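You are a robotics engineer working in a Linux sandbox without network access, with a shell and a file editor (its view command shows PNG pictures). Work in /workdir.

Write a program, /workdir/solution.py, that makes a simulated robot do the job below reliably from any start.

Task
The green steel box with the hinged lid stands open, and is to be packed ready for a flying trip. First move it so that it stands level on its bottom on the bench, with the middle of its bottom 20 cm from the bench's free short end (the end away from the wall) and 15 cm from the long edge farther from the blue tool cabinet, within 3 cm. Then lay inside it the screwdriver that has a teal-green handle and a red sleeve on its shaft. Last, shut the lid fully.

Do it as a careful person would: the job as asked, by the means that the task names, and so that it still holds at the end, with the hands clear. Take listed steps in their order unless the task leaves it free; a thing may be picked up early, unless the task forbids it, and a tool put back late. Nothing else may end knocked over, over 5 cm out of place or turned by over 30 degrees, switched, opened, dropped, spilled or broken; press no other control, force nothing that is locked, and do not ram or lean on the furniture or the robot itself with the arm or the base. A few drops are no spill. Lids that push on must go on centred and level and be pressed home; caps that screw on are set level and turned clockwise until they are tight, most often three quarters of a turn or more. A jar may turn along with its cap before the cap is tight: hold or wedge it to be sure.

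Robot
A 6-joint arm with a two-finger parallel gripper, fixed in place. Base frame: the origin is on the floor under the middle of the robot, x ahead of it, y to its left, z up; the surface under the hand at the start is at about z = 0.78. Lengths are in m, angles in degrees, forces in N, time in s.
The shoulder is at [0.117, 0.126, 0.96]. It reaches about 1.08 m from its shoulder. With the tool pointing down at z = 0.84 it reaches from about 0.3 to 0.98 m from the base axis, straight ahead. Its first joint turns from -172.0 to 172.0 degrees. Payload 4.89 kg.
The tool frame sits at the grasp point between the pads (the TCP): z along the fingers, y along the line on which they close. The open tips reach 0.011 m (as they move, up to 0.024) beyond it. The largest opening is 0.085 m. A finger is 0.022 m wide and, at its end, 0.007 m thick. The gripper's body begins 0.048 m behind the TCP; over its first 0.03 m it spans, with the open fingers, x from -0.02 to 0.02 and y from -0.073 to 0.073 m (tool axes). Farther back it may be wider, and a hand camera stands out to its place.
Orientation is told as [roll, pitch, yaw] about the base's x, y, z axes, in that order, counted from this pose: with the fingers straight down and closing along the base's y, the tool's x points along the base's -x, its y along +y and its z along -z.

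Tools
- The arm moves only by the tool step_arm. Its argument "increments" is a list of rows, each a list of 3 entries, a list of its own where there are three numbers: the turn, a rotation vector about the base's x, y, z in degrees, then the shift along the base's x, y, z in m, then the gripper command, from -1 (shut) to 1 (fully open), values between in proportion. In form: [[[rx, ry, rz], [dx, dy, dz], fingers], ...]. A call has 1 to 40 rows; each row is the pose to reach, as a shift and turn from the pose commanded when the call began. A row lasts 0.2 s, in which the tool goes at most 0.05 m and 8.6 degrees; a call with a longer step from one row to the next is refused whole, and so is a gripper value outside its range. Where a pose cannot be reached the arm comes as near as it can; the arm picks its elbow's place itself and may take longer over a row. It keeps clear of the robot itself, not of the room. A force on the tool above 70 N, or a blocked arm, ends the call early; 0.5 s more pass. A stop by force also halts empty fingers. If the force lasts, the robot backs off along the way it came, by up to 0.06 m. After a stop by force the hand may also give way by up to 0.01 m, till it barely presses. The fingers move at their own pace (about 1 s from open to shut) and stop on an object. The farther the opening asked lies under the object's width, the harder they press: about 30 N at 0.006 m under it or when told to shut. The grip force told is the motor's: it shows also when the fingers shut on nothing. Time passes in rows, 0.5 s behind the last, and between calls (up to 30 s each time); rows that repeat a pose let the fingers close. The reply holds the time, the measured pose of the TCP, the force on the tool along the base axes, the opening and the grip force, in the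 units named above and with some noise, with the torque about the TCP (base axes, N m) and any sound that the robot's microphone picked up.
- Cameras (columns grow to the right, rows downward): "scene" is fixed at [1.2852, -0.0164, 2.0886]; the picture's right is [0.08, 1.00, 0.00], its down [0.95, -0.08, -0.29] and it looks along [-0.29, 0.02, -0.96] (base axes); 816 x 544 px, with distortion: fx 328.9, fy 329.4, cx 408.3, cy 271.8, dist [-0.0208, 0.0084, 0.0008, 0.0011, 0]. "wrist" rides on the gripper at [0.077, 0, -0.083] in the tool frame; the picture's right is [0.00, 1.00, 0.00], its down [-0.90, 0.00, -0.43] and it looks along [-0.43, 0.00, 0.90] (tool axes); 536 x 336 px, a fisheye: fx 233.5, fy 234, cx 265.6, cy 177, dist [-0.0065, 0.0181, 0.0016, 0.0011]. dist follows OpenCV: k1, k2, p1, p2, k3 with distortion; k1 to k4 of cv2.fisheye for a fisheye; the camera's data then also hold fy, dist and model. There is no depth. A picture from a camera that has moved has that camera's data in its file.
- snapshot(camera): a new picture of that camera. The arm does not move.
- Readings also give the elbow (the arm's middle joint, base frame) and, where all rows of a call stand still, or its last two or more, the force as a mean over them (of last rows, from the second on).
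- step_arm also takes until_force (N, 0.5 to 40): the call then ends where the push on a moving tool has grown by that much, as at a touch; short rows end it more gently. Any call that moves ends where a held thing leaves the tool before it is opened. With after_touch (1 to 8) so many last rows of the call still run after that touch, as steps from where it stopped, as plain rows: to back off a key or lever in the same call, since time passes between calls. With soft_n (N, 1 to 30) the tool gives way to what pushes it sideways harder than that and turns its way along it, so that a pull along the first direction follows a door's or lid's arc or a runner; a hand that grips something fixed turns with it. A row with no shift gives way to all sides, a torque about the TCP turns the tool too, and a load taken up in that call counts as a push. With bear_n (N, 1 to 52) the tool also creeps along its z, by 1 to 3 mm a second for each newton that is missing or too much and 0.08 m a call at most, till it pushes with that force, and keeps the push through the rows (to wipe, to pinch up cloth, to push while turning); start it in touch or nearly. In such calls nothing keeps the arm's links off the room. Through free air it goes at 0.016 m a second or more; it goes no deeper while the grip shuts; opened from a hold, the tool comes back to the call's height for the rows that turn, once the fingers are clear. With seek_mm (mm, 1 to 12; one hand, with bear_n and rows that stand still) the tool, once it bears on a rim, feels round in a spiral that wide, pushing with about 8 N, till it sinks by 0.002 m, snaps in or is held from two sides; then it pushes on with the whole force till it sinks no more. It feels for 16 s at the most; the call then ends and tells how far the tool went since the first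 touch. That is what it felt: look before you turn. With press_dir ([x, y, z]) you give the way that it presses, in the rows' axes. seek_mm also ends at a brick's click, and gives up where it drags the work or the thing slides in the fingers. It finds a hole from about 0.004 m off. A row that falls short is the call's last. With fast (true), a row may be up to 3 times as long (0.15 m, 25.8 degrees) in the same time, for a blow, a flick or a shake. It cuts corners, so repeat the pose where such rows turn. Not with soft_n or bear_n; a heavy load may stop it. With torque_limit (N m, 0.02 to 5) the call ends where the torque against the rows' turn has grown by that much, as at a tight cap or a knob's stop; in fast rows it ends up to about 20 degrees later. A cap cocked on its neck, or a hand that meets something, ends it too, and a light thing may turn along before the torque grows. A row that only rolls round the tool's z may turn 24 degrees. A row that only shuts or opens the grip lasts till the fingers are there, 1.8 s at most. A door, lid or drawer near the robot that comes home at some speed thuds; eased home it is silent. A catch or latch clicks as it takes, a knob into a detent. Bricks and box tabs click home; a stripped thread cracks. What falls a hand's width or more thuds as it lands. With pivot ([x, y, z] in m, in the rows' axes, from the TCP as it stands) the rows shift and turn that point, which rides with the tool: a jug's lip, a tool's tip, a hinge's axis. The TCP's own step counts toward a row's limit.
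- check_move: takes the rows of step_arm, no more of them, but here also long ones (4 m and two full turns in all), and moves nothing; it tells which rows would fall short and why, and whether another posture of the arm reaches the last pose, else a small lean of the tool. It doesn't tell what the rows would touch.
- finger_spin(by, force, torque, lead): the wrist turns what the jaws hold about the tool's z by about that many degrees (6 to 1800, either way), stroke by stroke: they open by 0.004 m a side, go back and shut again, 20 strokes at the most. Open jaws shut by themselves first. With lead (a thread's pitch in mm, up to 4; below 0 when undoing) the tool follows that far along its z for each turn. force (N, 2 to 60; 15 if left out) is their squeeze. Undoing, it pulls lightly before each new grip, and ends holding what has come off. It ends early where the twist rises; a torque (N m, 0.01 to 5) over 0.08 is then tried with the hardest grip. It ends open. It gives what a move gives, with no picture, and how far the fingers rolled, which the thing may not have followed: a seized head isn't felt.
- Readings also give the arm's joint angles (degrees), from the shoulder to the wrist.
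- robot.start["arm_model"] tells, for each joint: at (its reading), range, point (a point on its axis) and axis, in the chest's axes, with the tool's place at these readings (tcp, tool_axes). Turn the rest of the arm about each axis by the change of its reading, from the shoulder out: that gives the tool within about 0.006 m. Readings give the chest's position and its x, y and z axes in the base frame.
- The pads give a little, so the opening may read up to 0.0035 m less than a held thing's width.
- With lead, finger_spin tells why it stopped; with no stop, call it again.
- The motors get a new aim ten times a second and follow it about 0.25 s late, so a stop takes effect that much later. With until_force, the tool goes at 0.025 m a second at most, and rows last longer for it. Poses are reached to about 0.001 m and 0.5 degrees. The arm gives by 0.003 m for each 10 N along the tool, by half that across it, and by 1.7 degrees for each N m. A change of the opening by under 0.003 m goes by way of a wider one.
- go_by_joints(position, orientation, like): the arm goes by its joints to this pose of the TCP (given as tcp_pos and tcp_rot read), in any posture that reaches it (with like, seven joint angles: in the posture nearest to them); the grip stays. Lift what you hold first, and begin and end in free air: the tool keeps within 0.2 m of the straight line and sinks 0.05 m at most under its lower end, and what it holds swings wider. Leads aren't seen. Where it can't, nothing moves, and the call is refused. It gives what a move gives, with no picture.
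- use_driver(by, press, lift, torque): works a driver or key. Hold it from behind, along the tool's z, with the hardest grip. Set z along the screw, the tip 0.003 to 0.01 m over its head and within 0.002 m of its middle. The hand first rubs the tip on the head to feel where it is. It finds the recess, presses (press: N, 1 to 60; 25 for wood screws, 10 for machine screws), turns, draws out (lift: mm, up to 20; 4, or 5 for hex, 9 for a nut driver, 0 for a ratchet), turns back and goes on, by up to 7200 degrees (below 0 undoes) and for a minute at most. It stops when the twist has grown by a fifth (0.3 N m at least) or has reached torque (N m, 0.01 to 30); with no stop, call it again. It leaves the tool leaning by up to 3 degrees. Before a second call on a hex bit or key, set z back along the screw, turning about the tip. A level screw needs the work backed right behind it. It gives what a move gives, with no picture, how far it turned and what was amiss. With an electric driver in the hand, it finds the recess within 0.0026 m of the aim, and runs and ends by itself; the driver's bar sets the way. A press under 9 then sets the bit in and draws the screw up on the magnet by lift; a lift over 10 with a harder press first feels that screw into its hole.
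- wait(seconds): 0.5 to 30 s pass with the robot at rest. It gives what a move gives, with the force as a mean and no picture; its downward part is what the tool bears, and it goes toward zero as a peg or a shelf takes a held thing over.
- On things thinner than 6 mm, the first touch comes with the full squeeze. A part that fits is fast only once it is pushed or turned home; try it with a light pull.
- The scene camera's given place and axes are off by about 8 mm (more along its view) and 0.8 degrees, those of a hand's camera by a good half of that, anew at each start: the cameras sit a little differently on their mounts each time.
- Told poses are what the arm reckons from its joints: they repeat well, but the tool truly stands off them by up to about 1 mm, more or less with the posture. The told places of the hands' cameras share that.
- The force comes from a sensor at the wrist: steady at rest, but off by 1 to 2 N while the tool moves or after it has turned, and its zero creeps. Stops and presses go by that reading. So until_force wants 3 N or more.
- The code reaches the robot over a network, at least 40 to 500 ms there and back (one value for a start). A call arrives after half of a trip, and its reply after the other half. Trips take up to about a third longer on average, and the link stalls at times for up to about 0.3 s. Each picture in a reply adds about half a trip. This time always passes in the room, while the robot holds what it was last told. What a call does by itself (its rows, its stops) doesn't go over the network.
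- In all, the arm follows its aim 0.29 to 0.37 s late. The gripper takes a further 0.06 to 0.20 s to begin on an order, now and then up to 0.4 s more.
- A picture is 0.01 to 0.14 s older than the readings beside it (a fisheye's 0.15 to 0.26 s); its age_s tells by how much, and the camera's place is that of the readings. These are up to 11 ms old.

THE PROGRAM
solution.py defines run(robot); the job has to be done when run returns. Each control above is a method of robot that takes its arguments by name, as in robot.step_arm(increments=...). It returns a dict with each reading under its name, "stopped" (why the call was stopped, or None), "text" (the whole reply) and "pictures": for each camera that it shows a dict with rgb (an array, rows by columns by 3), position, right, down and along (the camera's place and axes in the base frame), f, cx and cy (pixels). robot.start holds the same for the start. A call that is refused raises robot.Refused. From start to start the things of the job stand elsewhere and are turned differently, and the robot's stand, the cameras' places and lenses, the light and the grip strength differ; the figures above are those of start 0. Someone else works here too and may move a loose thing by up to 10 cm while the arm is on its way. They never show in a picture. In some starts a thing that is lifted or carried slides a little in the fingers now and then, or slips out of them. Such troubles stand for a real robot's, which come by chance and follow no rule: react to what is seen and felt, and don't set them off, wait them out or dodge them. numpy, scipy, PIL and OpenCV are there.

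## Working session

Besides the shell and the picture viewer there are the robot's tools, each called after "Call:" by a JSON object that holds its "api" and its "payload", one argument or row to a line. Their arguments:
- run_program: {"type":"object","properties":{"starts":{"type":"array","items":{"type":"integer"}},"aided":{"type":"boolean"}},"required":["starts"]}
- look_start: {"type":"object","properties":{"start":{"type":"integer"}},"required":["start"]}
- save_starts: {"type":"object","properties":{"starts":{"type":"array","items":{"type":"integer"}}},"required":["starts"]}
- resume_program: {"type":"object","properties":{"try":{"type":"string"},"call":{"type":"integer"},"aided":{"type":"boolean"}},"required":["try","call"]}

Start 0 reads:
time_s: 0.0
tcp_pos: [0.5774, -0.0867, 1.1824]
tcp_rot: [-0.1, 0.1, 0.0]
force: [0.0, 0.0, 0.0]
torque: [0.0, 0.0, 0.0]
opening: 0.085
gripper_force: 0.0
joint angles: [-24.2, 2.3, 0.0, 81.8, 84.1, 90.1, -24.3]
elbow: [0.079, -0.001, 1.3851]
chest position: [0.0001, -0.0001, 0.9601]
chest axes: [[1.0, 0.0, 0.0], [0.0, 1.0, 0.0], [0.0, 0.0, 1.0]]
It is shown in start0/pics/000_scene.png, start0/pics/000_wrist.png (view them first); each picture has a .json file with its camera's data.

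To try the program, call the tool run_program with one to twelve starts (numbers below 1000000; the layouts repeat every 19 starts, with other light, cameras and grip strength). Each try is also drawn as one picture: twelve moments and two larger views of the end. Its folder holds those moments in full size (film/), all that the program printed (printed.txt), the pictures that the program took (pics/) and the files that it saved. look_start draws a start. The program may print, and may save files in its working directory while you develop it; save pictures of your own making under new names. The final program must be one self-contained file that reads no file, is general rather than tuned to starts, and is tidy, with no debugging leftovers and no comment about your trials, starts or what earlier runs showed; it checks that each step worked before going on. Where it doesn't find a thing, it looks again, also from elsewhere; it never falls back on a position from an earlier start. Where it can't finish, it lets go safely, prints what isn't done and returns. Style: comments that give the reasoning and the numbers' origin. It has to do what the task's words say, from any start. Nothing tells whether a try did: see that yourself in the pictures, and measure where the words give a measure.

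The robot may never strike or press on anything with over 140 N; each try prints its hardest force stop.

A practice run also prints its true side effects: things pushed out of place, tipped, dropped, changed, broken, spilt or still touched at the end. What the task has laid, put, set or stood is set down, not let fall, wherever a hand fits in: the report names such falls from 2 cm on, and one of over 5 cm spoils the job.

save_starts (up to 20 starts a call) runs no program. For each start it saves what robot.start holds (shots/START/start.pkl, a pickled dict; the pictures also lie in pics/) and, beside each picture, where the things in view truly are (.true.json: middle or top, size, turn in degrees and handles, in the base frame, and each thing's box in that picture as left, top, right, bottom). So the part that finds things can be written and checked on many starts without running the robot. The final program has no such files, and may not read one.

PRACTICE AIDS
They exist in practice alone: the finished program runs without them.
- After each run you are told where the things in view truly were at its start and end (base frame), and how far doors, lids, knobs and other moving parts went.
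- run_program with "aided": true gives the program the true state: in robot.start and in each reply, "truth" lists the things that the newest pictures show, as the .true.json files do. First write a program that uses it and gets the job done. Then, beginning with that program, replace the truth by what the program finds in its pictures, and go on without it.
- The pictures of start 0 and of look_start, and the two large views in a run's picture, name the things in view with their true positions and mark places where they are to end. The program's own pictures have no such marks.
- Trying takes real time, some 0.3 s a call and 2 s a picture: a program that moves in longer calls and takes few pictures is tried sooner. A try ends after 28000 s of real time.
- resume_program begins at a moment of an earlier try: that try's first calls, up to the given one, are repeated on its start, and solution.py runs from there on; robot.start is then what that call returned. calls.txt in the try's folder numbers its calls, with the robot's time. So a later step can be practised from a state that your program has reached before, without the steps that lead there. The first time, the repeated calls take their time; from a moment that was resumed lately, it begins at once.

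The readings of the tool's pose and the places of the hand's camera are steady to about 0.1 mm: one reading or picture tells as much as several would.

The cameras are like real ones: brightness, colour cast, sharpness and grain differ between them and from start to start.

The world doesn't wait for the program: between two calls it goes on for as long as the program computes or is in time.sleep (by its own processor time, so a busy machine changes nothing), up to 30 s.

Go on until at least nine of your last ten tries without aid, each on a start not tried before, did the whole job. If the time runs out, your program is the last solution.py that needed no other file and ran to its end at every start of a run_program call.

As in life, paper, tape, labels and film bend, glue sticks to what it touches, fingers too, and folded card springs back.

```bash
cd /workdir; ls -laR . | head -50; cat start0/pics/*.json; nproc; free -g; python3 -c "import cv2, numpy, scipy; print(cv2.__version__, numpy.__version__, scipy.__version__)"
```

```text
.:
total 16
drwxr-xr-x  4 agent agent 4096 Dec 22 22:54 .
drwxr-xr-x 22 root  root  4096 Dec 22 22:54 ..
drwxr-xr-x  2 agent agent 4096 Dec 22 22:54 pics
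drwxr-xr-x  3 agent agent 4096 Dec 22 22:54 start0

./pics:
total 8
drwxr-xr-x 2 agent agent 4096 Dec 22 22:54 .
drwxr-xr-x 4 agent agent 4096 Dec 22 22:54 ..

./start0:
total 12
drwxr-xr-x 3 agent agent 4096 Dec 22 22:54 .
drwxr-xr-x 4 agent agent 4096 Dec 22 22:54 ..
drwxr-xr-x 2 agent agent 4096 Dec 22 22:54 pics

./start0/pics:
total 880
drwxr-xr-x 2 agent agent   4096 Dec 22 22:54 .
drwxr-xr-x 3 agent agent   4096 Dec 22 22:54 ..
-rw-r--r-- 1 agent agent    275 Jan  1  1970 000_scene.json
-rw-r--r-- 1 agent agent 615215 Jan  1  1970 000_scene.png
-rw-r--r-- 1 agent agent    270 Jan  1  1970 000_wrist.json
-rw-r--r-- 1 agent agent 264487 Jan  1  1970 000_wrist.png
{"position": [1.2852, -0.0164, 2.0886], "right": [0.0839, 0.9965, 0.0], "down": [0.9544, -0.0804, -0.2876], "along": [-0.2866, 0.0241, -0.9578], "f": 328.9, "cx": 408.3, "cy": 271.8, "fy": 329.4, "dist": [-0.0208, 0.0084, 0.0008, 0.0011, 0], "model": "radial", "age_s": 0.09}{"position": [0.5, -0.0861, 1.2657], "right": [-0.0005, 1.0, -0.001], "down": [0.9032, 0.0009, 0.4292], "along": [0.4292, -0.0007, -0.9032], "f": 233.5, "cx": 265.6, "cy": 177.0, "fy": 234.0, "dist": [-0.0065, 0.0181, 0.0016, 0.0011], "model": "fisheye", "age_s": 0.159}2
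               total        used        free      shared  buff/cache   available
Mem:               3           0           3           0           0           3
Swap:              0           0           0
4.12.0 2.3.5 1.16.1
```

View /workdir/start0/pics/000_scene.png

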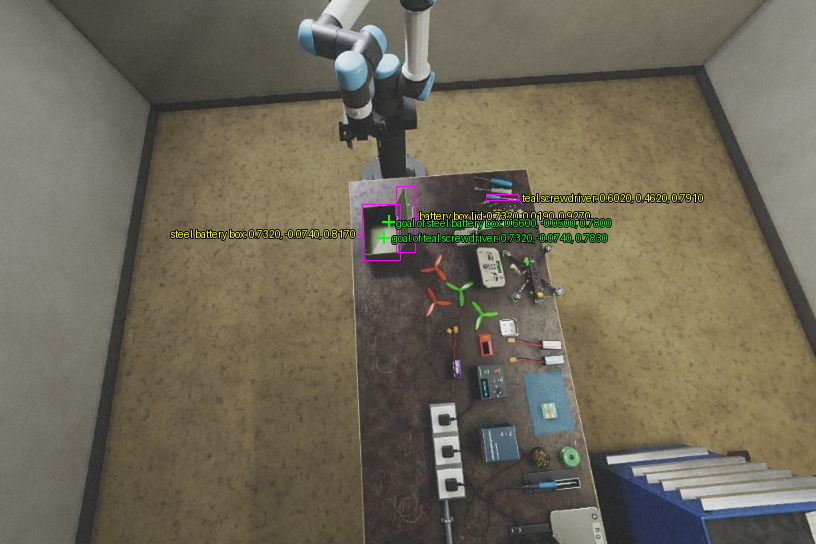

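View /workdir/start0/pics/000_wrist.png

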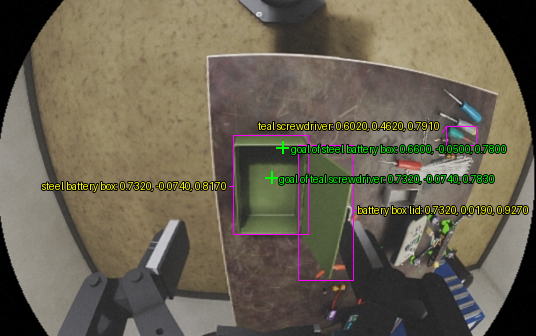

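Call:
{"api": "save_starts", "payload": {
  "starts": [0,1,2,3,4,5,6,7,8,9,10,11,12,13,14,15,16,17,18]
}}

```text
shots/0: start.pkl, pics/000_scene.true.json, pics/000_wrist.true.json
shots/1: start.pkl, pics/000_scene.true.json, pics/000_wrist.true.json
shots/2: start.pkl, pics/000_scene.true.json, pics/000_wrist.true.json
shots/3: start.pkl, pics/000_scene.true.json, pics/000_wrist.true.json
shots/4: start.pkl, pics/000_scene.true.json, pics/000_wrist.true.json
shots/5: start.pkl, pics/000_scene.true.json, pics/000_wrist.true.json
shots/6: start.pkl, pics/000_scene.true.json, pics/000_wrist.true.json
shots/7: start.pkl, pics/000_scene.true.json, pics/000_wrist.true.json
shots/8: start.pkl, pics/000_scene.true.json, pics/000_wrist.true.json
shots/9: start.pkl, pics/000_scene.true.json, pics/000_wrist.true.json
shots/10: start.pkl, pics/000_scene.true.json, pics/000_wrist.true.json
shots/11: start.pkl, pics/000_scene.true.json, pics/000_wrist.true.json
shots/12: start.pkl, pics/000_scene.true.json, pics/000_wrist.true.json
shots/13: start.pkl, pics/000_scene.true.json, pics/000_wrist.true.json
shots/14: start.pkl, pics/000_scene.true.json, pics/000_wrist.true.json
shots/15: start.pkl, pics/000_scene.true.json, pics/000_wrist.true.json
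shots/16: start.pkl, pics/000_scene.true.json, pics/000_wrist.true.json
shots/17: start.pkl, pics/000_scene.true.json, pics/000_wrist.true.json
shots/18: start.pkl, pics/000_scene.true.json, pics/000_wrist.true.json
```

```bash
cd /workdir; ls -R shots | head -30; cat shots/0/pics/*.true.json
```

```text
shots:
0
1
10
11
12
13
14
15
16
17
18
2
3
4
5
6
7
8
9

shots/0:
pics
start.pkl

shots/0/pics:
000_scene.json
000_scene.png
000_scene.true.json
000_wrist.json
{"time_s": 0.0, "things": [{"name": "steel battery box", "centre": [0.732, -0.074, 0.817], "size": [0.21, 0.14, 0.075], "yaw": 0.0, "tilt": 0, "foot_top_z": [0.78, 0.855], "box": [362, 204, 400, 260]}, {"name": "bare bench edge", "top": [1.08, -0.075, 0.78], "size": [1.16, 0.25], "yaw": -180.0}, {"name": "teal screwdriver", "centre": [0.602, 0.462, 0.791], "size": [0.139, 0.026, 0.022], "yaw": 77.0, "tilt": 0, "foot_top_z": [0.78, 0.802], "box": [486, 194, 518, 200]}, {"name": "steel battery box", "top": [0.732, -0.074, 0.783], "size": [0.196, 0.126], "yaw": 0.0}, {"name": "battery box lid", "centre": [0.732, 0.019, 0.927], "handles": [[0.732, 0.057, 0.961]], "moves": "turns", "axis": [-1.0, 0.0, 0.0], "pivot": [0.732, -0.002, 0.856], "now": 105.0, "shut_open": [0.0, 105.0], "box": [396, 186, 415, 252]}]}{"time_s": 0.0, "things": [{"name": "steel battery box", "centre": [0.732, -0.074, 0.817], "size": [0.21, 0.14, 0.075], "yaw": 0.0, "tilt": 0, "foot_top_z": [0.78, 0.855], "box": [233, 135, 308, 234]}, {"name": "bare bench edge", "top": [1.08, -0.075, 0.78], "size": [1.16, 0.25], "yaw": -180.0}, {"name": "teal screwdriver", "centre": [0.602, 0.462, 0.791], "size": [0.139, 0.026, 0.022], "yaw": 77.0, "tilt": 0, "foot_top_z": [0.78, 0.802], "box": [446, 126, 476, 145]}, {"name": "steel battery box", "top": [0.732, -0.074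, 0.783], "size": [0.196, 0.126], "yaw": 0.0}, {"name": "battery box lid", "centre": [0.732, 0.019, 0.927], "handles": [[0.732, 0.057, 0.961]], "moves": "turns", "axis": [-1.0, 0.0, 0.0], "pivot": [0.732, -0.002, 0.856], "now": 105.0, "shut_open": [0.0, 105.0], "box": [298, 145, 353, 280]}]}
```

```bash
cd /workdir; cat > dump.py <<'E'
import json,pickle,numpy as np
for s in range(19):
    st=pickle.load(open(f'shots/{s}/start.pkl','rb'))
    if s==0:
        for k,v in st.items():
            if k!='pictures': print(k,v)
        for c,p in st['pictures'].items(): print(c,{k:(v if k!='rgb' else v.shape) for k,v in p.items()})
    print('---',s,st['tcp_pos'],st['tcp_rot'],st['pictures']['scene']['position'],st['pictures']['scene']['rgb'].shape,st['pictures']['scene']['f'],st['pictures']['wrist']['rgb'].shape,st['pictures']['wrist']['f'])
    t=json.load(open(f'shots/{s}/pics/000_scene.true.json'))
    for th in t['things']:
        print('   ',{k:v for k,v in th.items() if k not in('box','moves','tilt')})
E
python3 dump.py
```

```text
stopped None
text time_s: 0.0
tcp_pos: [0.5774, -0.0867, 1.1824]
tcp_rot: [-0.1, 0.1, 0.0]
force: [0.0, 0.0, 0.0]
torque: [0.0, 0.0, 0.0]
opening: 0.085
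gripper_force: 0.0
joint angles: [-24.2, 2.3, 0.0, 81.8, 84.1, 90.1, -24.3]
elbow: [0.079, -0.001, 1.3851]
chest position: [0.0001, -0.0001, 0.9601]
chest axes: [[1.0, 0.0, 0.0], [0.0, 1.0, 0.0], [0.0, 0.0, 1.0]]
time_s 0.0
tcp_pos [0.5774, -0.0867, 1.1824]
tcp_rot [-0.1, 0.1, 0.0]
force [0.0, 0.0, 0.0]
torque [0.0, 0.0, 0.0]
opening 0.085
gripper_force 0.0
joint angles [-24.2, 2.3, 0.0, 81.8, 84.1, 90.1, -24.3]
elbow [0.079, -0.001, 1.3851]
chest position [0.0001, -0.0001, 0.9601]
chest axes [[1.0, 0.0, 0.0], [0.0, 1.0, 0.0], [0.0, 0.0, 1.0]]
arm_model {'at': [-24.25, 2.35, 0.0, 81.81, 84.1, 90.1, -24.25], 'range': [[-170.0, 170.0], [-95.0, 112.0], [0.0, 0.0], [2.0, 164.0], [-66.0, 273.0], [-170.0, 170.0], [-175.0, 175.0]], 'point': [[0.06, 0.0, 0.0], [0.1167, 0.1258, 0.0], [0.1167, 0.1258, 0.0], [0.0788, -0.0008, 0.4246], [0.4343, -0.1609, 0.4646], [0.4865, -0.0451, 0.4646], [0.5775, -0.0863, 0.3645]], 'axis': [[0.0, 0.0, 1.0], [0.4107, 0.9118, 0.0], [0.0, 0.0, 0.0], [0.4107, 0.9118, 0.0], [-0.4107, -0.9118, 0.0], [-0.9118, 0.4107, 0.0009], [-0.0015, -0.0012, -1.0]], 'slides': [False, False, False, False, False, False, False], 'tcp': [0.5773, -0.0865, 0.2224], 'tool_axes': [[-1.0, -0.0001, 0.0015], [-0.0001, 1.0, -0.0012], [-0.0015, -0.0012, -1.0]]}
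scene {'position': array([ 1.2852, -0.0164,  2.0886]), 'right': array([0.0839, 0.9965, 0.    ]), 'down': array([ 0.9544, -0.0804, -0.2876]), 'along': array([-0.2866,  0.0241, -0.9578]), 'f': 328.9, 'cx': 408.3, 'cy': 271.8, 'fy': 329.4, 'dist': array([-0.0208,  0.0084,  0.0008,  0.0011,  0.    ]), 'model': 'radial', 'age_s': 0.09, 'rgb': (544, 816, 3)}
wrist {'position': array([ 0.5   , -0.0861,  1.2657]), 'right': array([-5.e-04,  1.e+00, -1.e-03]), 'down': array([9.032e-01, 9.000e-04, 4.292e-01]), 'along': array([ 4.292e-01, -7.000e-04, -9.032e-01]), 'f': 233.5, 'cx': 265.6, 'cy': 177.0, 'fy': 234.0, 'dist': array([-0.0065,  0.0181,  0.0016,  0.0011]), 'model': 'fisheye', 'age_s': 0.159, 'rgb': (336, 536, 3)}
--- 0 [0.5774, -0.0867, 1.1824] [-0.1, 0.1, 0.0] [ 1.2852 -0.0164  2.0886] (544, 816, 3) 328.9 (336, 536, 3) 233.5
    {'name': 'steel battery box', 'centre': [0.732, -0.074, 0.817], 'size': [0.21, 0.14, 0.075], 'yaw': 0.0, 'foot_top_z': [0.78, 0.855]}
    {'name': 'bare bench edge', 'top': [1.08, -0.075, 0.78], 'size': [1.16, 0.25], 'yaw': -180.0}
    {'name': 'teal screwdriver', 'centre': [0.602, 0.462, 0.791], 'size': [0.139, 0.026, 0.022], 'yaw': 77.0, 'foot_top_z': [0.78, 0.802]}
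    {'name': 'steel battery box', 'top': [0.732, -0.074, 0.783], 'size': [0.196, 0.126], 'yaw': 0.0}
    {'name': 'battery box lid', 'centre': [0.732, 0.019, 0.927], 'handles': [[0.732, 0.057, 0.961]], 'axis': [-1.0, 0.0, 0.0], 'pivot': [0.732, -0.002, 0.856], 'now': 105.0, 'shut_open': [0.0, 105.0]}
--- 1 [0.4442, -0.2508, 1.1449] [0.0, 0.0, 0.0] [ 1.1765 -0.0684  2.0592] (544, 816, 3) 344.5 (336, 536, 3) 233.5
    {'name': 'steel battery box', 'centre': [0.759, -0.05, 0.817], 'size': [0.21, 0.14, 0.075], 'yaw': 0.0, 'foot_top_z': [0.78, 0.855]}
    {'name': 'bare bench edge', 'top': [0.98, -0.075, 0.78], 'size': [1.16, 0.25], 'yaw': 180.0}
    {'name': 'teal screwdriver', 'centre': [0.502, 0.462, 0.791], 'size': [0.139, 0.026, 0.022], 'yaw': 77.0, 'foot_top_z': [0.78, 0.802]}
    {'name': 'steel battery box', 'top': [0.759, -0.05, 0.783], 'size': [0.196, 0.126], 'yaw': 0.0}
    {'name': 'battery box lid', 'centre': [0.759, 0.043, 0.927], 'handles': [[0.759, 0.08, 0.961]], 'axis': [-1.0, 0.0, 0.0], 'pivot': [0.759, 0.021, 0.856], 'now': 105.0, 'shut_open': [0.0, 105.0]}
--- 2 [0.4186, 0.4039, 1.1811] [0.0, 0.0, 0.0] [ 0.8105 -0.0226  2.0894] (544, 816, 3) 449.7 (336, 536, 3) 233.5
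    {'name': 'steel battery box', 'centre': [0.778, -0.021, 0.817], 'size': [0.21, 0.14, 0.075], 'yaw': 0.0, 'foot_top_z': [0.78, 0.855]}
    {'name': 'bare bench edge', 'top': [1.03, -0.075, 0.78], 'size': [1.16, 0.25], 'yaw': 180.0}
    {'name': 'teal screwdriver', 'centre': [0.552, 0.462, 0.791], 'size': [0.139, 0.026, 0.022], 'yaw': 77.0, 'foot_top_z': [0.78, 0.802]}
    {'name': 'steel battery box', 'top': [0.778, -0.021, 0.783], 'size': [0.196, 0.126], 'yaw': 0.0}
    {'name': 'battery box lid', 'centre': [0.778, 0.072, 0.927], 'handles': [[0.778, 0.109, 0.961]], 'axis': [-1.0, 0.0, 0.0], 'pivot': [0.778, 0.05, 0.856], 'now': 105.0, 'shut_open': [0.0, 105.0]}
    {'name': 'blue screwdriver', 'centre': [0.465, 0.433, 0.792], 'size': [0.169, 0.028, 0.024], 'yaw': -109.0, 'foot_top_z': [0.78, 0.804]}
    {'name': 'grey nut driver', 'centre': [0.512, 0.424, 0.792], 'size': [0.154, 0.028, 0.024], 'yaw': -102.0, 'foot_top_z': [0.78, 0.804]}
    {'name': 'striped hex driver', 'centre': [0.566, 0.381, 0.787], 'size': [0.056, 0.015, 0.013], 'yaw': -82.0, 'foot_top_z': [0.78, 0.793]}
    {'name': 'black hex driver', 'centre': [0.58, 0.419, 0.787], 'size': [0.058, 0.015, 0.013], 'yaw': 105.0, 'foot_top_z': [0.78, 0.793]}
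    {'name': 'steel tweezers', 'centre': [0.571, 0.322, 0.782], 'size': [0.11, 0.011, 0.004], 'yaw': -174.0, 'foot_top_z': [0.78, 0.784]}
    {'name': 'orange precision screwdriver', 'centre': [0.61, 0.419, 0.787], 'size': [0.077, 0.015, 0.013], 'yaw': -92.0, 'foot_top_z': [0.78, 0.793]}
    {'name': '200 mm cable tie', 'centre': [0.632, 0.407, 0.796], 'size': [0.203, 0.007, 0.006], 'yaw': 97.0, 'foot_top_z': [0.782, 0.81]}
    {'name': 'grey shrink tube', 'centre': [0.627, 0.385, 0.784], 'size': [0.042, 0.01, 0.008], 'yaw': 102.0, 'foot_top_z': [0.78, 0.788]}
--- 3 [0.6015, 0.0005, 1.159] [0.0, 0.0, -0.1] [ 1.1335 -0.0589  2.0862] (544, 816, 3) 435.0 (336, 536, 3) 233.5
    {'name': 'steel battery box', 'centre': [1.073, -0.061, 0.817], 'size': [0.21, 0.14, 0.075], 'yaw': 0.0, 'foot_top_z': [0.78, 0.855]}
    {'name': 'bare bench edge', 'top': [1.03, -0.075, 0.78], 'size': [1.16, 0.25], 'yaw': 180.0}
    {'name': 'teal screwdriver', 'centre': [0.552, 0.462, 0.791], 'size': [0.139, 0.026, 0.022], 'yaw': 77.0, 'foot_top_z': [0.78, 0.802]}
    {'name': 'steel battery box', 'top': [1.073, -0.061, 0.783], 'size': [0.196, 0.126], 'yaw': 0.0}
    {'name': 'battery box lid', 'centre': [1.073, 0.032, 0.927], 'handles': [[1.073, 0.07, 0.961]], 'axis': [-1.0, 0.0, 0.0], 'pivot': [1.073, 0.011, 0.856], 'now': 105.0, 'shut_open': [0.0, 105.0]}
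--- 4 [0.4133, -0.3786, 1.1923] [0.0, -0.1, 0.0] [1.0482 0.187  2.2033] (544, 816, 3) 336.6 (336, 536, 3) 233.5
    {'name': 'steel battery box', 'centre': [0.905, -0.096, 0.817], 'size': [0.21, 0.14, 0.075], 'yaw': 0.0, 'foot_top_z': [0.78, 0.855]}
    {'name': 'bare bench edge', 'top': [1.03, -0.025, 0.78], 'size': [1.16, 0.25], 'yaw': 180.0}
    {'name': 'teal screwdriver', 'centre': [0.552, 0.512, 0.791], 'size': [0.139, 0.026, 0.022], 'yaw': 77.0, 'foot_top_z': [0.78, 0.802]}
    {'name': 'steel battery box', 'top': [0.905, -0.096, 0.783], 'size': [0.196, 0.126], 'yaw': 0.0}
    {'name': 'battery box lid', 'centre': [0.905, -0.003, 0.927], 'handles': [[0.905, 0.034, 0.961]], 'axis': [-1.0, 0.0, 0.0], 'pivot': [0.905, -0.025, 0.856], 'now': 105.0, 'shut_open': [0.0, 105.0]}
--- 5 [0.4554, -0.3264, 1.2022] [0.0, 0.0, 0.0] [0.8866 0.0293 2.1081] (544, 816, 3) 327.5 (336, 536, 3) 233.5
    {'name': 'steel battery box', 'centre': [0.906, -0.102, 0.817], 'size': [0.21, 0.14, 0.075], 'yaw': 0.0, 'foot_top_z': [0.78, 0.855]}
    {'name': 'bare bench edge', 'top': [0.98, -0.075, 0.78], 'size': [1.16, 0.25], 'yaw': 180.0}
    {'name': 'teal screwdriver', 'centre': [0.502, 0.462, 0.791], 'size': [0.139, 0.026, 0.022], 'yaw': 77.0, 'foot_top_z': [0.78, 0.802]}
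    {'name': 'steel battery box', 'top': [0.906, -0.102, 0.783], 'size': [0.196, 0.126], 'yaw': 0.0}
    {'name': 'battery box lid', 'centre': [0.906, -0.009, 0.927], 'handles': [[0.906, 0.028, 0.961]], 'axis': [-1.0, 0.0, 0.0], 'pivot': [0.906, -0.031, 0.856], 'now': 105.0, 'shut_open': [0.0, 105.0]}
--- 6 [0.5398, 0.0638, 1.1944] [0.0, 0.0, 0.0] [ 0.6905 -0.0262  2.0624] (544, 816, 3) 388.9 (336, 536, 3) 233.5
    {'name': 'steel battery box', 'centre': [0.949, -0.067, 0.817], 'size': [0.21, 0.14, 0.075], 'yaw': 0.0, 'foot_top_z': [0.78, 0.855]}
    {'name': 'bare bench edge', 'top': [1.03, -0.075, 0.78], 'size': [1.16, 0.25], 'yaw': 180.0}
    {'name': 'teal screwdriver', 'centre': [0.552, 0.462, 0.791], 'size': [0.139, 0.026, 0.022], 'yaw': 77.0, 'foot_top_z': [0.78, 0.802]}
    {'name': 'steel battery box', 'top': [0.949, -0.067, 0.783], 'size': [0.196, 0.126], 'yaw': 0.0}
    {'name': 'battery box lid', 'centre': [0.949, 0.026, 0.927], 'handles': [[0.949, 0.064, 0.961]], 'axis': [-1.0, 0.0, 0.0], 'pivot': [0.949, 0.005, 0.856], 'now': 105.0, 'shut_open': [0.0, 105.0]}
--- 7 [0.5425, -0.1399, 1.129] [0.1, -0.1, -0.1] [0.8465 0.0589 2.1218] (544, 816, 3) 561.7 (336, 536, 3) 233.5
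    {'name': 'steel battery box', 'centre': [0.728, -0.026, 0.817], 'size': [0.21, 0.14, 0.075], 'yaw': 0.0, 'foot_top_z': [0.78, 0.855]}
    {'name': 'bare bench edge', 'top': [1.08, -0.075, 0.78], 'size': [1.16, 0.25], 'yaw': 180.0}
    {'name': 'teal screwdriver', 'centre': [0.602, 0.462, 0.791], 'size': [0.139, 0.026, 0.022], 'yaw': 77.0, 'foot_top_z': [0.78, 0.802]}
    {'name': 'steel battery box', 'top': [0.728, -0.026, 0.783], 'size': [0.196, 0.126], 'yaw': 0.0}
    {'name': 'battery box lid', 'centre': [0.728, 0.067, 0.927], 'handles': [[0.728, 0.104, 0.961]], 'axis': [-1.0, 0.0, 0.0], 'pivot': [0.728, 0.045, 0.856], 'now': 105.0, 'shut_open': [0.0, 105.0]}
--- 8 [0.4946, -0.0432, 1.1826] [0.0, 0.0, 0.0] [0.7165 0.4947 2.0477] (544, 816, 3) 622.1 (336, 536, 3) 233.5
    {'name': 'steel battery box', 'centre': [0.631, -0.129, 0.817], 'size': [0.21, 0.14, 0.075], 'yaw': 0.0, 'foot_top_z': [0.78, 0.855]}
    {'name': 'bare bench edge', 'top': [0.98, -0.075, 0.78], 'size': [1.16, 0.25], 'yaw': -180.0}
    {'name': 'teal screwdriver', 'centre': [0.502, 0.462, 0.791], 'size': [0.139, 0.026, 0.022], 'yaw': 77.0, 'foot_top_z': [0.78, 0.802]}
    {'name': 'steel battery box', 'top': [0.631, -0.129, 0.783], 'size': [0.196, 0.126], 'yaw': 0.0}
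    {'name': 'battery box lid', 'centre': [0.631, -0.036, 0.927], 'handles': [[0.631, 0.002, 0.961]], 'axis': [-1.0, 0.0, 0.0], 'pivot': [0.631, -0.057, 0.856], 'now': 105.0, 'shut_open': [0.0, 105.0]}
--- 9 [0.4131, 0.2329, 1.1476] [0.1, -0.1, -0.1] [ 0.9462 -0.0843  2.1003] (544, 816, 3) 620.9 (336, 536, 3) 233.5
    {'name': 'steel battery box', 'centre': [1.037, -0.125, 0.817], 'size': [0.21, 0.14, 0.075], 'yaw': 0.0, 'foot_top_z': [0.78, 0.855]}
    {'name': 'bare bench edge', 'top': [1.03, -0.125, 0.78], 'size': [1.16, 0.25], 'yaw': 180.0}
    {'name': 'teal screwdriver', 'centre': [0.552, 0.412, 0.791], 'size': [0.139, 0.026, 0.022], 'yaw': 77.0, 'foot_top_z': [0.78, 0.802]}
    {'name': 'steel battery box', 'top': [1.037, -0.125, 0.783], 'size': [0.196, 0.126], 'yaw': 0.0}
    {'name': 'battery box lid', 'centre': [1.037, -0.032, 0.927], 'handles': [[1.037, 0.005, 0.961]], 'axis': [-1.0, 0.0, 0.0], 'pivot': [1.037, -0.054, 0.856], 'now': 105.0, 'shut_open': [0.0, 105.0]}
    {'name': 'steel tweezers', 'centre': [0.571, 0.272, 0.782], 'size': [0.11, 0.011, 0.004], 'yaw': -174.0, 'foot_top_z': [0.78, 0.784]}
    {'name': 'blue screwdriver', 'centre': [0.465, 0.383, 0.792], 'size': [0.169, 0.028, 0.024], 'yaw': -109.0, 'foot_top_z': [0.78, 0.804]}
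    {'name': 'striped hex driver', 'centre': [0.566, 0.331, 0.787], 'size': [0.056, 0.015, 0.013], 'yaw': -82.0, 'foot_top_z': [0.78, 0.793]}
    {'name': 'grey nut driver', 'centre': [0.512, 0.374, 0.792], 'size': [0.154, 0.028, 0.024], 'yaw': -102.0, 'foot_top_z': [0.78, 0.804]}
    {'name': 'black hex driver', 'centre': [0.58, 0.369, 0.787], 'size': [0.058, 0.015, 0.013], 'yaw': 105.0, 'foot_top_z': [0.78, 0.793]}
    {'name': 'red screwdriver', 'centre': [0.637, 0.2, 0.792], 'size': [0.139, 0.027, 0.023], 'yaw': -95.0, 'foot_top_z': [0.78, 0.803]}
    {'name': '200 mm cable tie', 'centre': [0.632, 0.357, 0.796], 'size': [0.203, 0.007, 0.006], 'yaw': 97.0, 'foot_top_z': [0.782, 0.81]}
    {'name': 'grey shrink tube', 'centre': [0.627, 0.335, 0.784], 'size': [0.042, 0.01, 0.008], 'yaw': 102.0, 'foot_top_z': [0.78, 0.788]}
    {'name': 'orange precision screwdriver', 'centre': [0.61, 0.369, 0.787], 'size': [0.077, 0.015, 0.013], 'yaw': -92.0, 'foot_top_z': [0.78, 0.793]}
    {'name': '250 mm cable tie', 'centre': [0.644, 0.356, 0.783], 'size': [0.253, 0.009, 0.006], 'yaw': 96.0, 'foot_top_z': [0.78, 0.786]}
--- 10 [0.5279, -0.2039, 1.1006] [-0.1, 0.0, -0.1] [ 1.0326 -0.1951  2.0352] (544, 816, 3) 592.5 (336, 536, 3) 233.5
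    {'name': 'steel battery box', 'centre': [0.969, -0.09, 0.817], 'size': [0.21, 0.14, 0.075], 'yaw': 0.0, 'foot_top_z': [0.78, 0.855]}
    {'name': 'bare bench edge', 'top': [1.03, -0.025, 0.78], 'size': [1.16, 0.25], 'yaw': 180.0}
    {'name': 'teal screwdriver', 'centre': [0.552, 0.512, 0.791], 'size': [0.139, 0.026, 0.022], 'yaw': 77.0, 'foot_top_z': [0.78, 0.802]}
    {'name': 'steel battery box', 'top': [0.969, -0.09, 0.783], 'size': [0.196, 0.126], 'yaw': 0.0}
    {'name': 'battery box lid', 'centre': [0.969, 0.003, 0.927], 'handles': [[0.969, 0.04, 0.961]], 'axis': [-1.0, 0.0, 0.0], 'pivot': [0.969, -0.019, 0.856], 'now': 105.0, 'shut_open': [0.0, 105.0]}
--- 11 [0.4697, -0.3061, 1.1955] [0.0, 0.0, 0.0] [ 0.8474 -0.04    2.142 ] (544, 816, 3) 373.4 (336, 536, 3) 233.5
    {'name': 'steel battery box', 'centre': [0.879, -0.1, 0.817], 'size': [0.21, 0.14, 0.075], 'yaw': 0.0, 'foot_top_z': [0.78, 0.855]}
    {'name': 'bare bench edge', 'top': [1.08, -0.075, 0.78], 'size': [1.16, 0.25], 'yaw': 180.0}
    {'name': 'teal screwdriver', 'centre': [0.602, 0.462, 0.791], 'size': [0.139, 0.026, 0.022], 'yaw': 77.0, 'foot_top_z': [0.78, 0.802]}
    {'name': 'steel battery box', 'top': [0.879, -0.1, 0.783], 'size': [0.196, 0.126], 'yaw': 0.0}
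    {'name': 'battery box lid', 'centre': [0.879, -0.007, 0.927], 'handles': [[0.879, 0.031, 0.961]], 'axis': [-1.0, 0.0, 0.0], 'pivot': [0.879, -0.028, 0.856], 'now': 105.0, 'shut_open': [0.0, 105.0]}
--- 12 [0.5603, 0.0451, 1.1129] [0.0, -0.1, 0.0] [1.387  0.3634 2.0411] (544, 816, 3) 710.7 (336, 536, 3) 233.5
    {'name': 'steel battery box', 'centre': [0.792, -0.138, 0.817], 'size': [0.21, 0.14, 0.075], 'yaw': 0.0, 'foot_top_z': [0.78, 0.855]}
    {'name': 'bare bench edge', 'top': [1.08, -0.075, 0.78], 'size': [1.16, 0.25], 'yaw': 180.0}
    {'name': 'teal screwdriver', 'centre': [0.602, 0.462, 0.791], 'size': [0.139, 0.026, 0.022], 'yaw': 77.0, 'foot_top_z': [0.78, 0.802]}
    {'name': 'steel battery box', 'top': [0.792, -0.138, 0.783], 'size': [0.196, 0.126], 'yaw': 0.0}
    {'name': 'battery box lid', 'centre': [0.792, -0.045, 0.927], 'handles': [[0.792, -0.008, 0.961]], 'axis': [-1.0, 0.0, 0.0], 'pivot': [0.792, -0.067, 0.856], 'now': 105.0, 'shut_open': [0.0, 105.0]}
    {'name': 'red screwdriver', 'centre': [0.687, 0.25, 0.792], 'size': [0.139, 0.027, 0.023], 'yaw': -95.0, 'foot_top_z': [0.78, 0.803]}
    {'name': 'steel tweezers', 'centre': [0.621, 0.322, 0.782], 'size': [0.11, 0.011, 0.004], 'yaw': -174.0, 'foot_top_z': [0.78, 0.784]}
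--- 13 [0.5294, 0.1289, 1.1987] [0.1, -0.1, -0.1] [ 0.9838 -0.3079  2.0358] (544, 816, 3) 583.5 (336, 536, 3) 233.5
    {'name': 'steel battery box', 'centre': [1.009, -0.182, 0.817], 'size': [0.21, 0.14, 0.075], 'yaw': 0.0, 'foot_top_z': [0.78, 0.855]}
    {'name': 'bare bench edge', 'top': [1.03, -0.125, 0.78], 'size': [1.16, 0.25], 'yaw': 180.0}
    {'name': 'teal screwdriver', 'centre': [0.552, 0.412, 0.791], 'size': [0.139, 0.026, 0.022], 'yaw': 77.0, 'foot_top_z': [0.78, 0.802]}
    {'name': 'steel battery box', 'top': [1.009, -0.182, 0.783], 'size': [0.196, 0.126], 'yaw': 0.0}
    {'name': 'battery box lid', 'centre': [1.009, -0.089, 0.927], 'handles': [[1.009, -0.052, 0.961]], 'axis': [-1.0, 0.0, 0.0], 'pivot': [1.009, -0.111, 0.856], 'now': 105.0, 'shut_open': [0.0, 105.0]}
    {'name': 'red screwdriver', 'centre': [0.637, 0.2, 0.792], 'size': [0.139, 0.027, 0.023], 'yaw': -95.0, 'foot_top_z': [0.78, 0.803]}
    {'name': 'steel tweezers', 'centre': [0.571, 0.272, 0.782], 'size': [0.11, 0.011, 0.004], 'yaw': -174.0, 'foot_top_z': [0.78, 0.784]}
--- 14 [0.4652, 0.1151, 1.1481] [0.0, -0.1, 0.0] [1.2051 0.0473 2.0845] (544, 816, 3) 369.6 (336, 536, 3) 233.5
    {'name': 'steel battery box', 'centre': [1.02, -0.034, 0.817], 'size': [0.21, 0.14, 0.075], 'yaw': 0.0, 'foot_top_z': [0.78, 0.855]}
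    {'name': 'bare bench edge', 'top': [1.03, -0.025, 0.78], 'size': [1.16, 0.25], 'yaw': 180.0}
    {'name': 'teal screwdriver', 'centre': [0.552, 0.512, 0.791], 'size': [0.139, 0.026, 0.022], 'yaw': 77.0, 'foot_top_z': [0.78, 0.802]}
    {'name': 'steel battery box', 'top': [1.02, -0.034, 0.783], 'size': [0.196, 0.126], 'yaw': 0.0}
    {'name': 'battery box lid', 'centre': [1.02, 0.059, 0.927], 'handles': [[1.02, 0.097, 0.961]], 'axis': [-1.0, 0.0, 0.0], 'pivot': [1.02, 0.038, 0.856], 'now': 105.0, 'shut_open': [0.0, 105.0]}
--- 15 [0.5026, 0.0706, 1.1044] [-0.1, 0.0, -0.1] [1.267  0.0066 2.063 ] (544, 816, 3) 377.0 (336, 536, 3) 233.5
    {'name': 'steel battery box', 'centre': [0.782, -0.063, 0.817], 'size': [0.21, 0.14, 0.075], 'yaw': 0.0, 'foot_top_z': [0.78, 0.855]}
    {'name': 'bare bench edge', 'top': [1.03, -0.025, 0.78], 'size': [1.16, 0.25], 'yaw': -180.0}
    {'name': 'teal screwdriver', 'centre': [0.552, 0.512, 0.791], 'size': [0.139, 0.026, 0.022], 'yaw': 77.0, 'foot_top_z': [0.78, 0.802]}
    {'name': 'steel battery box', 'top': [0.782, -0.063, 0.783], 'size': [0.196, 0.126], 'yaw': 0.0}
    {'name': 'battery box lid', 'centre': [0.782, 0.03, 0.927], 'handles': [[0.782, 0.068, 0.961]], 'axis': [-1.0, 0.0, 0.0], 'pivot': [0.782, 0.009, 0.856], 'now': 105.0, 'shut_open': [0.0, 105.0]}
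    {'name': 'red screwdriver', 'centre': [0.637, 0.301, 0.792], 'size': [0.139, 0.027, 0.023], 'yaw': -95.0, 'foot_top_z': [0.78, 0.803]}
    {'name': 'steel tweezers', 'centre': [0.571, 0.372, 0.782], 'size': [0.11, 0.011, 0.004], 'yaw': -174.0, 'foot_top_z': [0.78, 0.784]}
--- 16 [0.3427, -0.3022, 1.1248] [-0.1, 0.0, 0.0] [0.9357 0.2125 2.2355] (544, 816, 3) 405.5 (336, 536, 3) 233.5
    {'name': 'steel battery box', 'centre': [1.051, -0.064, 0.817], 'size': [0.21, 0.14, 0.075], 'yaw': 0.0, 'foot_top_z': [0.78, 0.855]}
    {'name': 'bare bench edge', 'top': [1.08, -0.025, 0.78], 'size': [1.16, 0.25], 'yaw': 180.0}
    {'name': 'teal screwdriver', 'centre': [0.602, 0.512, 0.791], 'size': [0.139, 0.026, 0.022], 'yaw': 77.0, 'foot_top_z': [0.78, 0.802]}
    {'name': 'steel battery box', 'top': [1.051, -0.064, 0.783], 'size': [0.196, 0.126], 'yaw': 0.0}
    {'name': 'battery box lid', 'centre': [1.051, 0.029, 0.927], 'handles': [[1.051, 0.067, 0.961]], 'axis': [-1.0, 0.0, 0.0], 'pivot': [1.051, 0.008, 0.856], 'now': 105.0, 'shut_open': [0.0, 105.0]}
--- 17 [0.5157, -0.2679, 1.1281] [0.0, 0.0, -0.1] [1.2695 0.0593 2.0575] (544, 816, 3) 348.7 (336, 536, 3) 233.5
    {'name': 'steel battery box', 'centre': [0.824, -0.101, 0.817], 'size': [0.21, 0.14, 0.075], 'yaw': 0.0, 'foot_top_z': [0.78, 0.855]}
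    {'name': 'bare bench edge', 'top': [1.03, -0.025, 0.78], 'size': [1.16, 0.25], 'yaw': 180.0}
    {'name': 'teal screwdriver', 'centre': [0.552, 0.512, 0.791], 'size': [0.139, 0.026, 0.022], 'yaw': 77.0, 'foot_top_z': [0.78, 0.802]}
    {'name': 'steel battery box', 'top': [0.824, -0.101, 0.783], 'size': [0.196, 0.126], 'yaw': 0.0}
    {'name': 'battery box lid', 'centre': [0.824, -0.008, 0.927], 'handles': [[0.824, 0.029, 0.961]], 'axis': [-1.0, 0.0, 0.0], 'pivot': [0.824, -0.03, 0.856], 'now': 105.0, 'shut_open': [0.0, 105.0]}
--- 18 [0.6307, 0.1173, 1.1201] [-0.1, -0.1, 0.0] [1.0871 0.1084 2.1081] (544, 816, 3) 624.9 (336, 536, 3) 233.5
    {'name': 'steel battery box', 'centre': [0.982, -0.149, 0.817], 'size': [0.21, 0.14, 0.075], 'yaw': 0.0, 'foot_top_z': [0.78, 0.855]}
    {'name': 'bare bench edge', 'top': [1.03, -0.075, 0.78], 'size': [1.16, 0.25], 'yaw': 180.0}
    {'name': 'teal screwdriver', 'centre': [0.552, 0.462, 0.791], 'size': [0.139, 0.026, 0.022], 'yaw': 77.0, 'foot_top_z': [0.78, 0.802]}
    {'name': 'steel battery box', 'top': [0.982, -0.149, 0.783], 'size': [0.196, 0.126], 'yaw': 0.0}
    {'name': 'battery box lid', 'centre': [0.982, -0.056, 0.927], 'handles': [[0.982, -0.018, 0.961]], 'axis': [-1.0, 0.0, 0.0], 'pivot': [0.982, -0.077, 0.856], 'now': 105.0, 'shut_open': [0.0, 105.0]}
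    {'name': 'red screwdriver', 'centre': [0.637, 0.251, 0.792], 'size': [0.139, 0.027, 0.023], 'yaw': -95.0, 'foot_top_z': [0.78, 0.803]}
    {'name': 'white parts tray', 'centre': [0.726, 0.276, 0.797], 'size': [0.056, 0.09, 0.034], 'yaw': -178.0, 'foot_top_z': [0.78, 0.814]}
    {'name': 'orange left-turning propeller', 'centre': [0.85, 0.126, 0.783], 'size': [0.101, 0.111, 0.007], 'yaw': -81.0, 'foot_top_z': [0.78, 0.787]}
    {'name': 'steel tweezers', 'centre': [0.571, 0.322, 0.782], 'size': [0.11, 0.011, 0.004], 'yaw': -174.0, 'foot_top_z': [0.78, 0.784]}
    {'name': '200 mm cable tie', 'centre': [0.632, 0.408, 0.796], 'size': [0.203, 0.007, 0.006], 'yaw': 97.0, 'foot_top_z': [0.782, 0.81]}
    {'name': 'transmitter model wheel', 'centre': [0.872, 0.328, 0.847], 'axis': [0.02, -0.41, -0.91], 'pivot': [0.872, 0.326, 0.843], 'now': -0.0, 'shut_open': [0.0, 360.0]}
    {'name': 'roll stick', 'centre': [0.828, 0.357, 0.835], 'axis': [0.05, -0.91, 0.41], 'pivot': [0.828, 0.351, 0.821], 'now': -0.0, 'shut_open': [0.0, 22.0]}
    {'name': 'pitch stick', 'centre': [0.828, 0.351, 0.822], 'handles': [[0.828, 0.359, 0.84]], 'axis': [1.0, 0.05, 0.0], 'pivot': [0.828, 0.351, 0.821], 'now': -0.1, 'shut_open': [0.0, 24.0]}
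    {'name': 'grey shrink tube', 'centre': [0.627, 0.386, 0.784], 'size': [0.042, 0.01, 0.008], 'yaw': 102.0, 'foot_top_z': [0.78, 0.788]}
    {'name': '250 mm cable tie', 'centre': [0.644, 0.407, 0.783], 'size': [0.253, 0.009, 0.006], 'yaw': 96.0, 'foot_top_z': [0.78, 0.786]}
    {'name': '250 mm cable tie', 'centre': [0.656, 0.409, 0.783], 'size': [0.253, 0.008, 0.006], 'yaw': 96.0, 'foot_top_z': [0.78, 0.786]}
```

```bash
cd /workdir; cat > sheet.py <<'E'
import pickle,numpy as np,cv2
S=[pickle.load(open(f'shots/{s}/start.pkl','rb')) for s in range(19)]
def sheet(ims,cols,name):
    h,w=ims[0].shape[:2]; rows=(len(ims)+cols-1)//cols
    o=np.zeros((rows*h,cols*w,3),np.uint8)
    for i,m in enumerate(ims): o[i//cols*h:(i//cols+1)*h,i%cols*w:(i%cols+1)*w]=m
    cv2.imwrite(name,o[...,::-1])
def lab(im,t):
    im=im.copy(); cv2.putText(im,t,(5,25),0,0.9,(255,255,0),2); return im
sheet([lab(S[s]['pictures']['scene']['rgb'],str(s)) for s in range(1,7)],2,'pics/sc_a.png')
sheet([lab(S[s]['pictures']['scene']['rgb'],str(s)) for s in range(7,13)],2,'pics/sc_b.png')
sheet([lab(S[s]['pictures']['scene']['rgb'],str(s)) for s in range(13,19)],2,'pics/sc_c.png')
sheet([lab(S[s]['pictures']['wrist']['rgb'],str(s)) for s in range(0,9)],3,'pics/wr_a.png')
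sheet([lab(S[s]['pictures']['wrist']['rgb'],str(s)) for s in range(9,19)],3,'pics/wr_b.png')
E
python3 sheet.py
```

```text
(no output)
```

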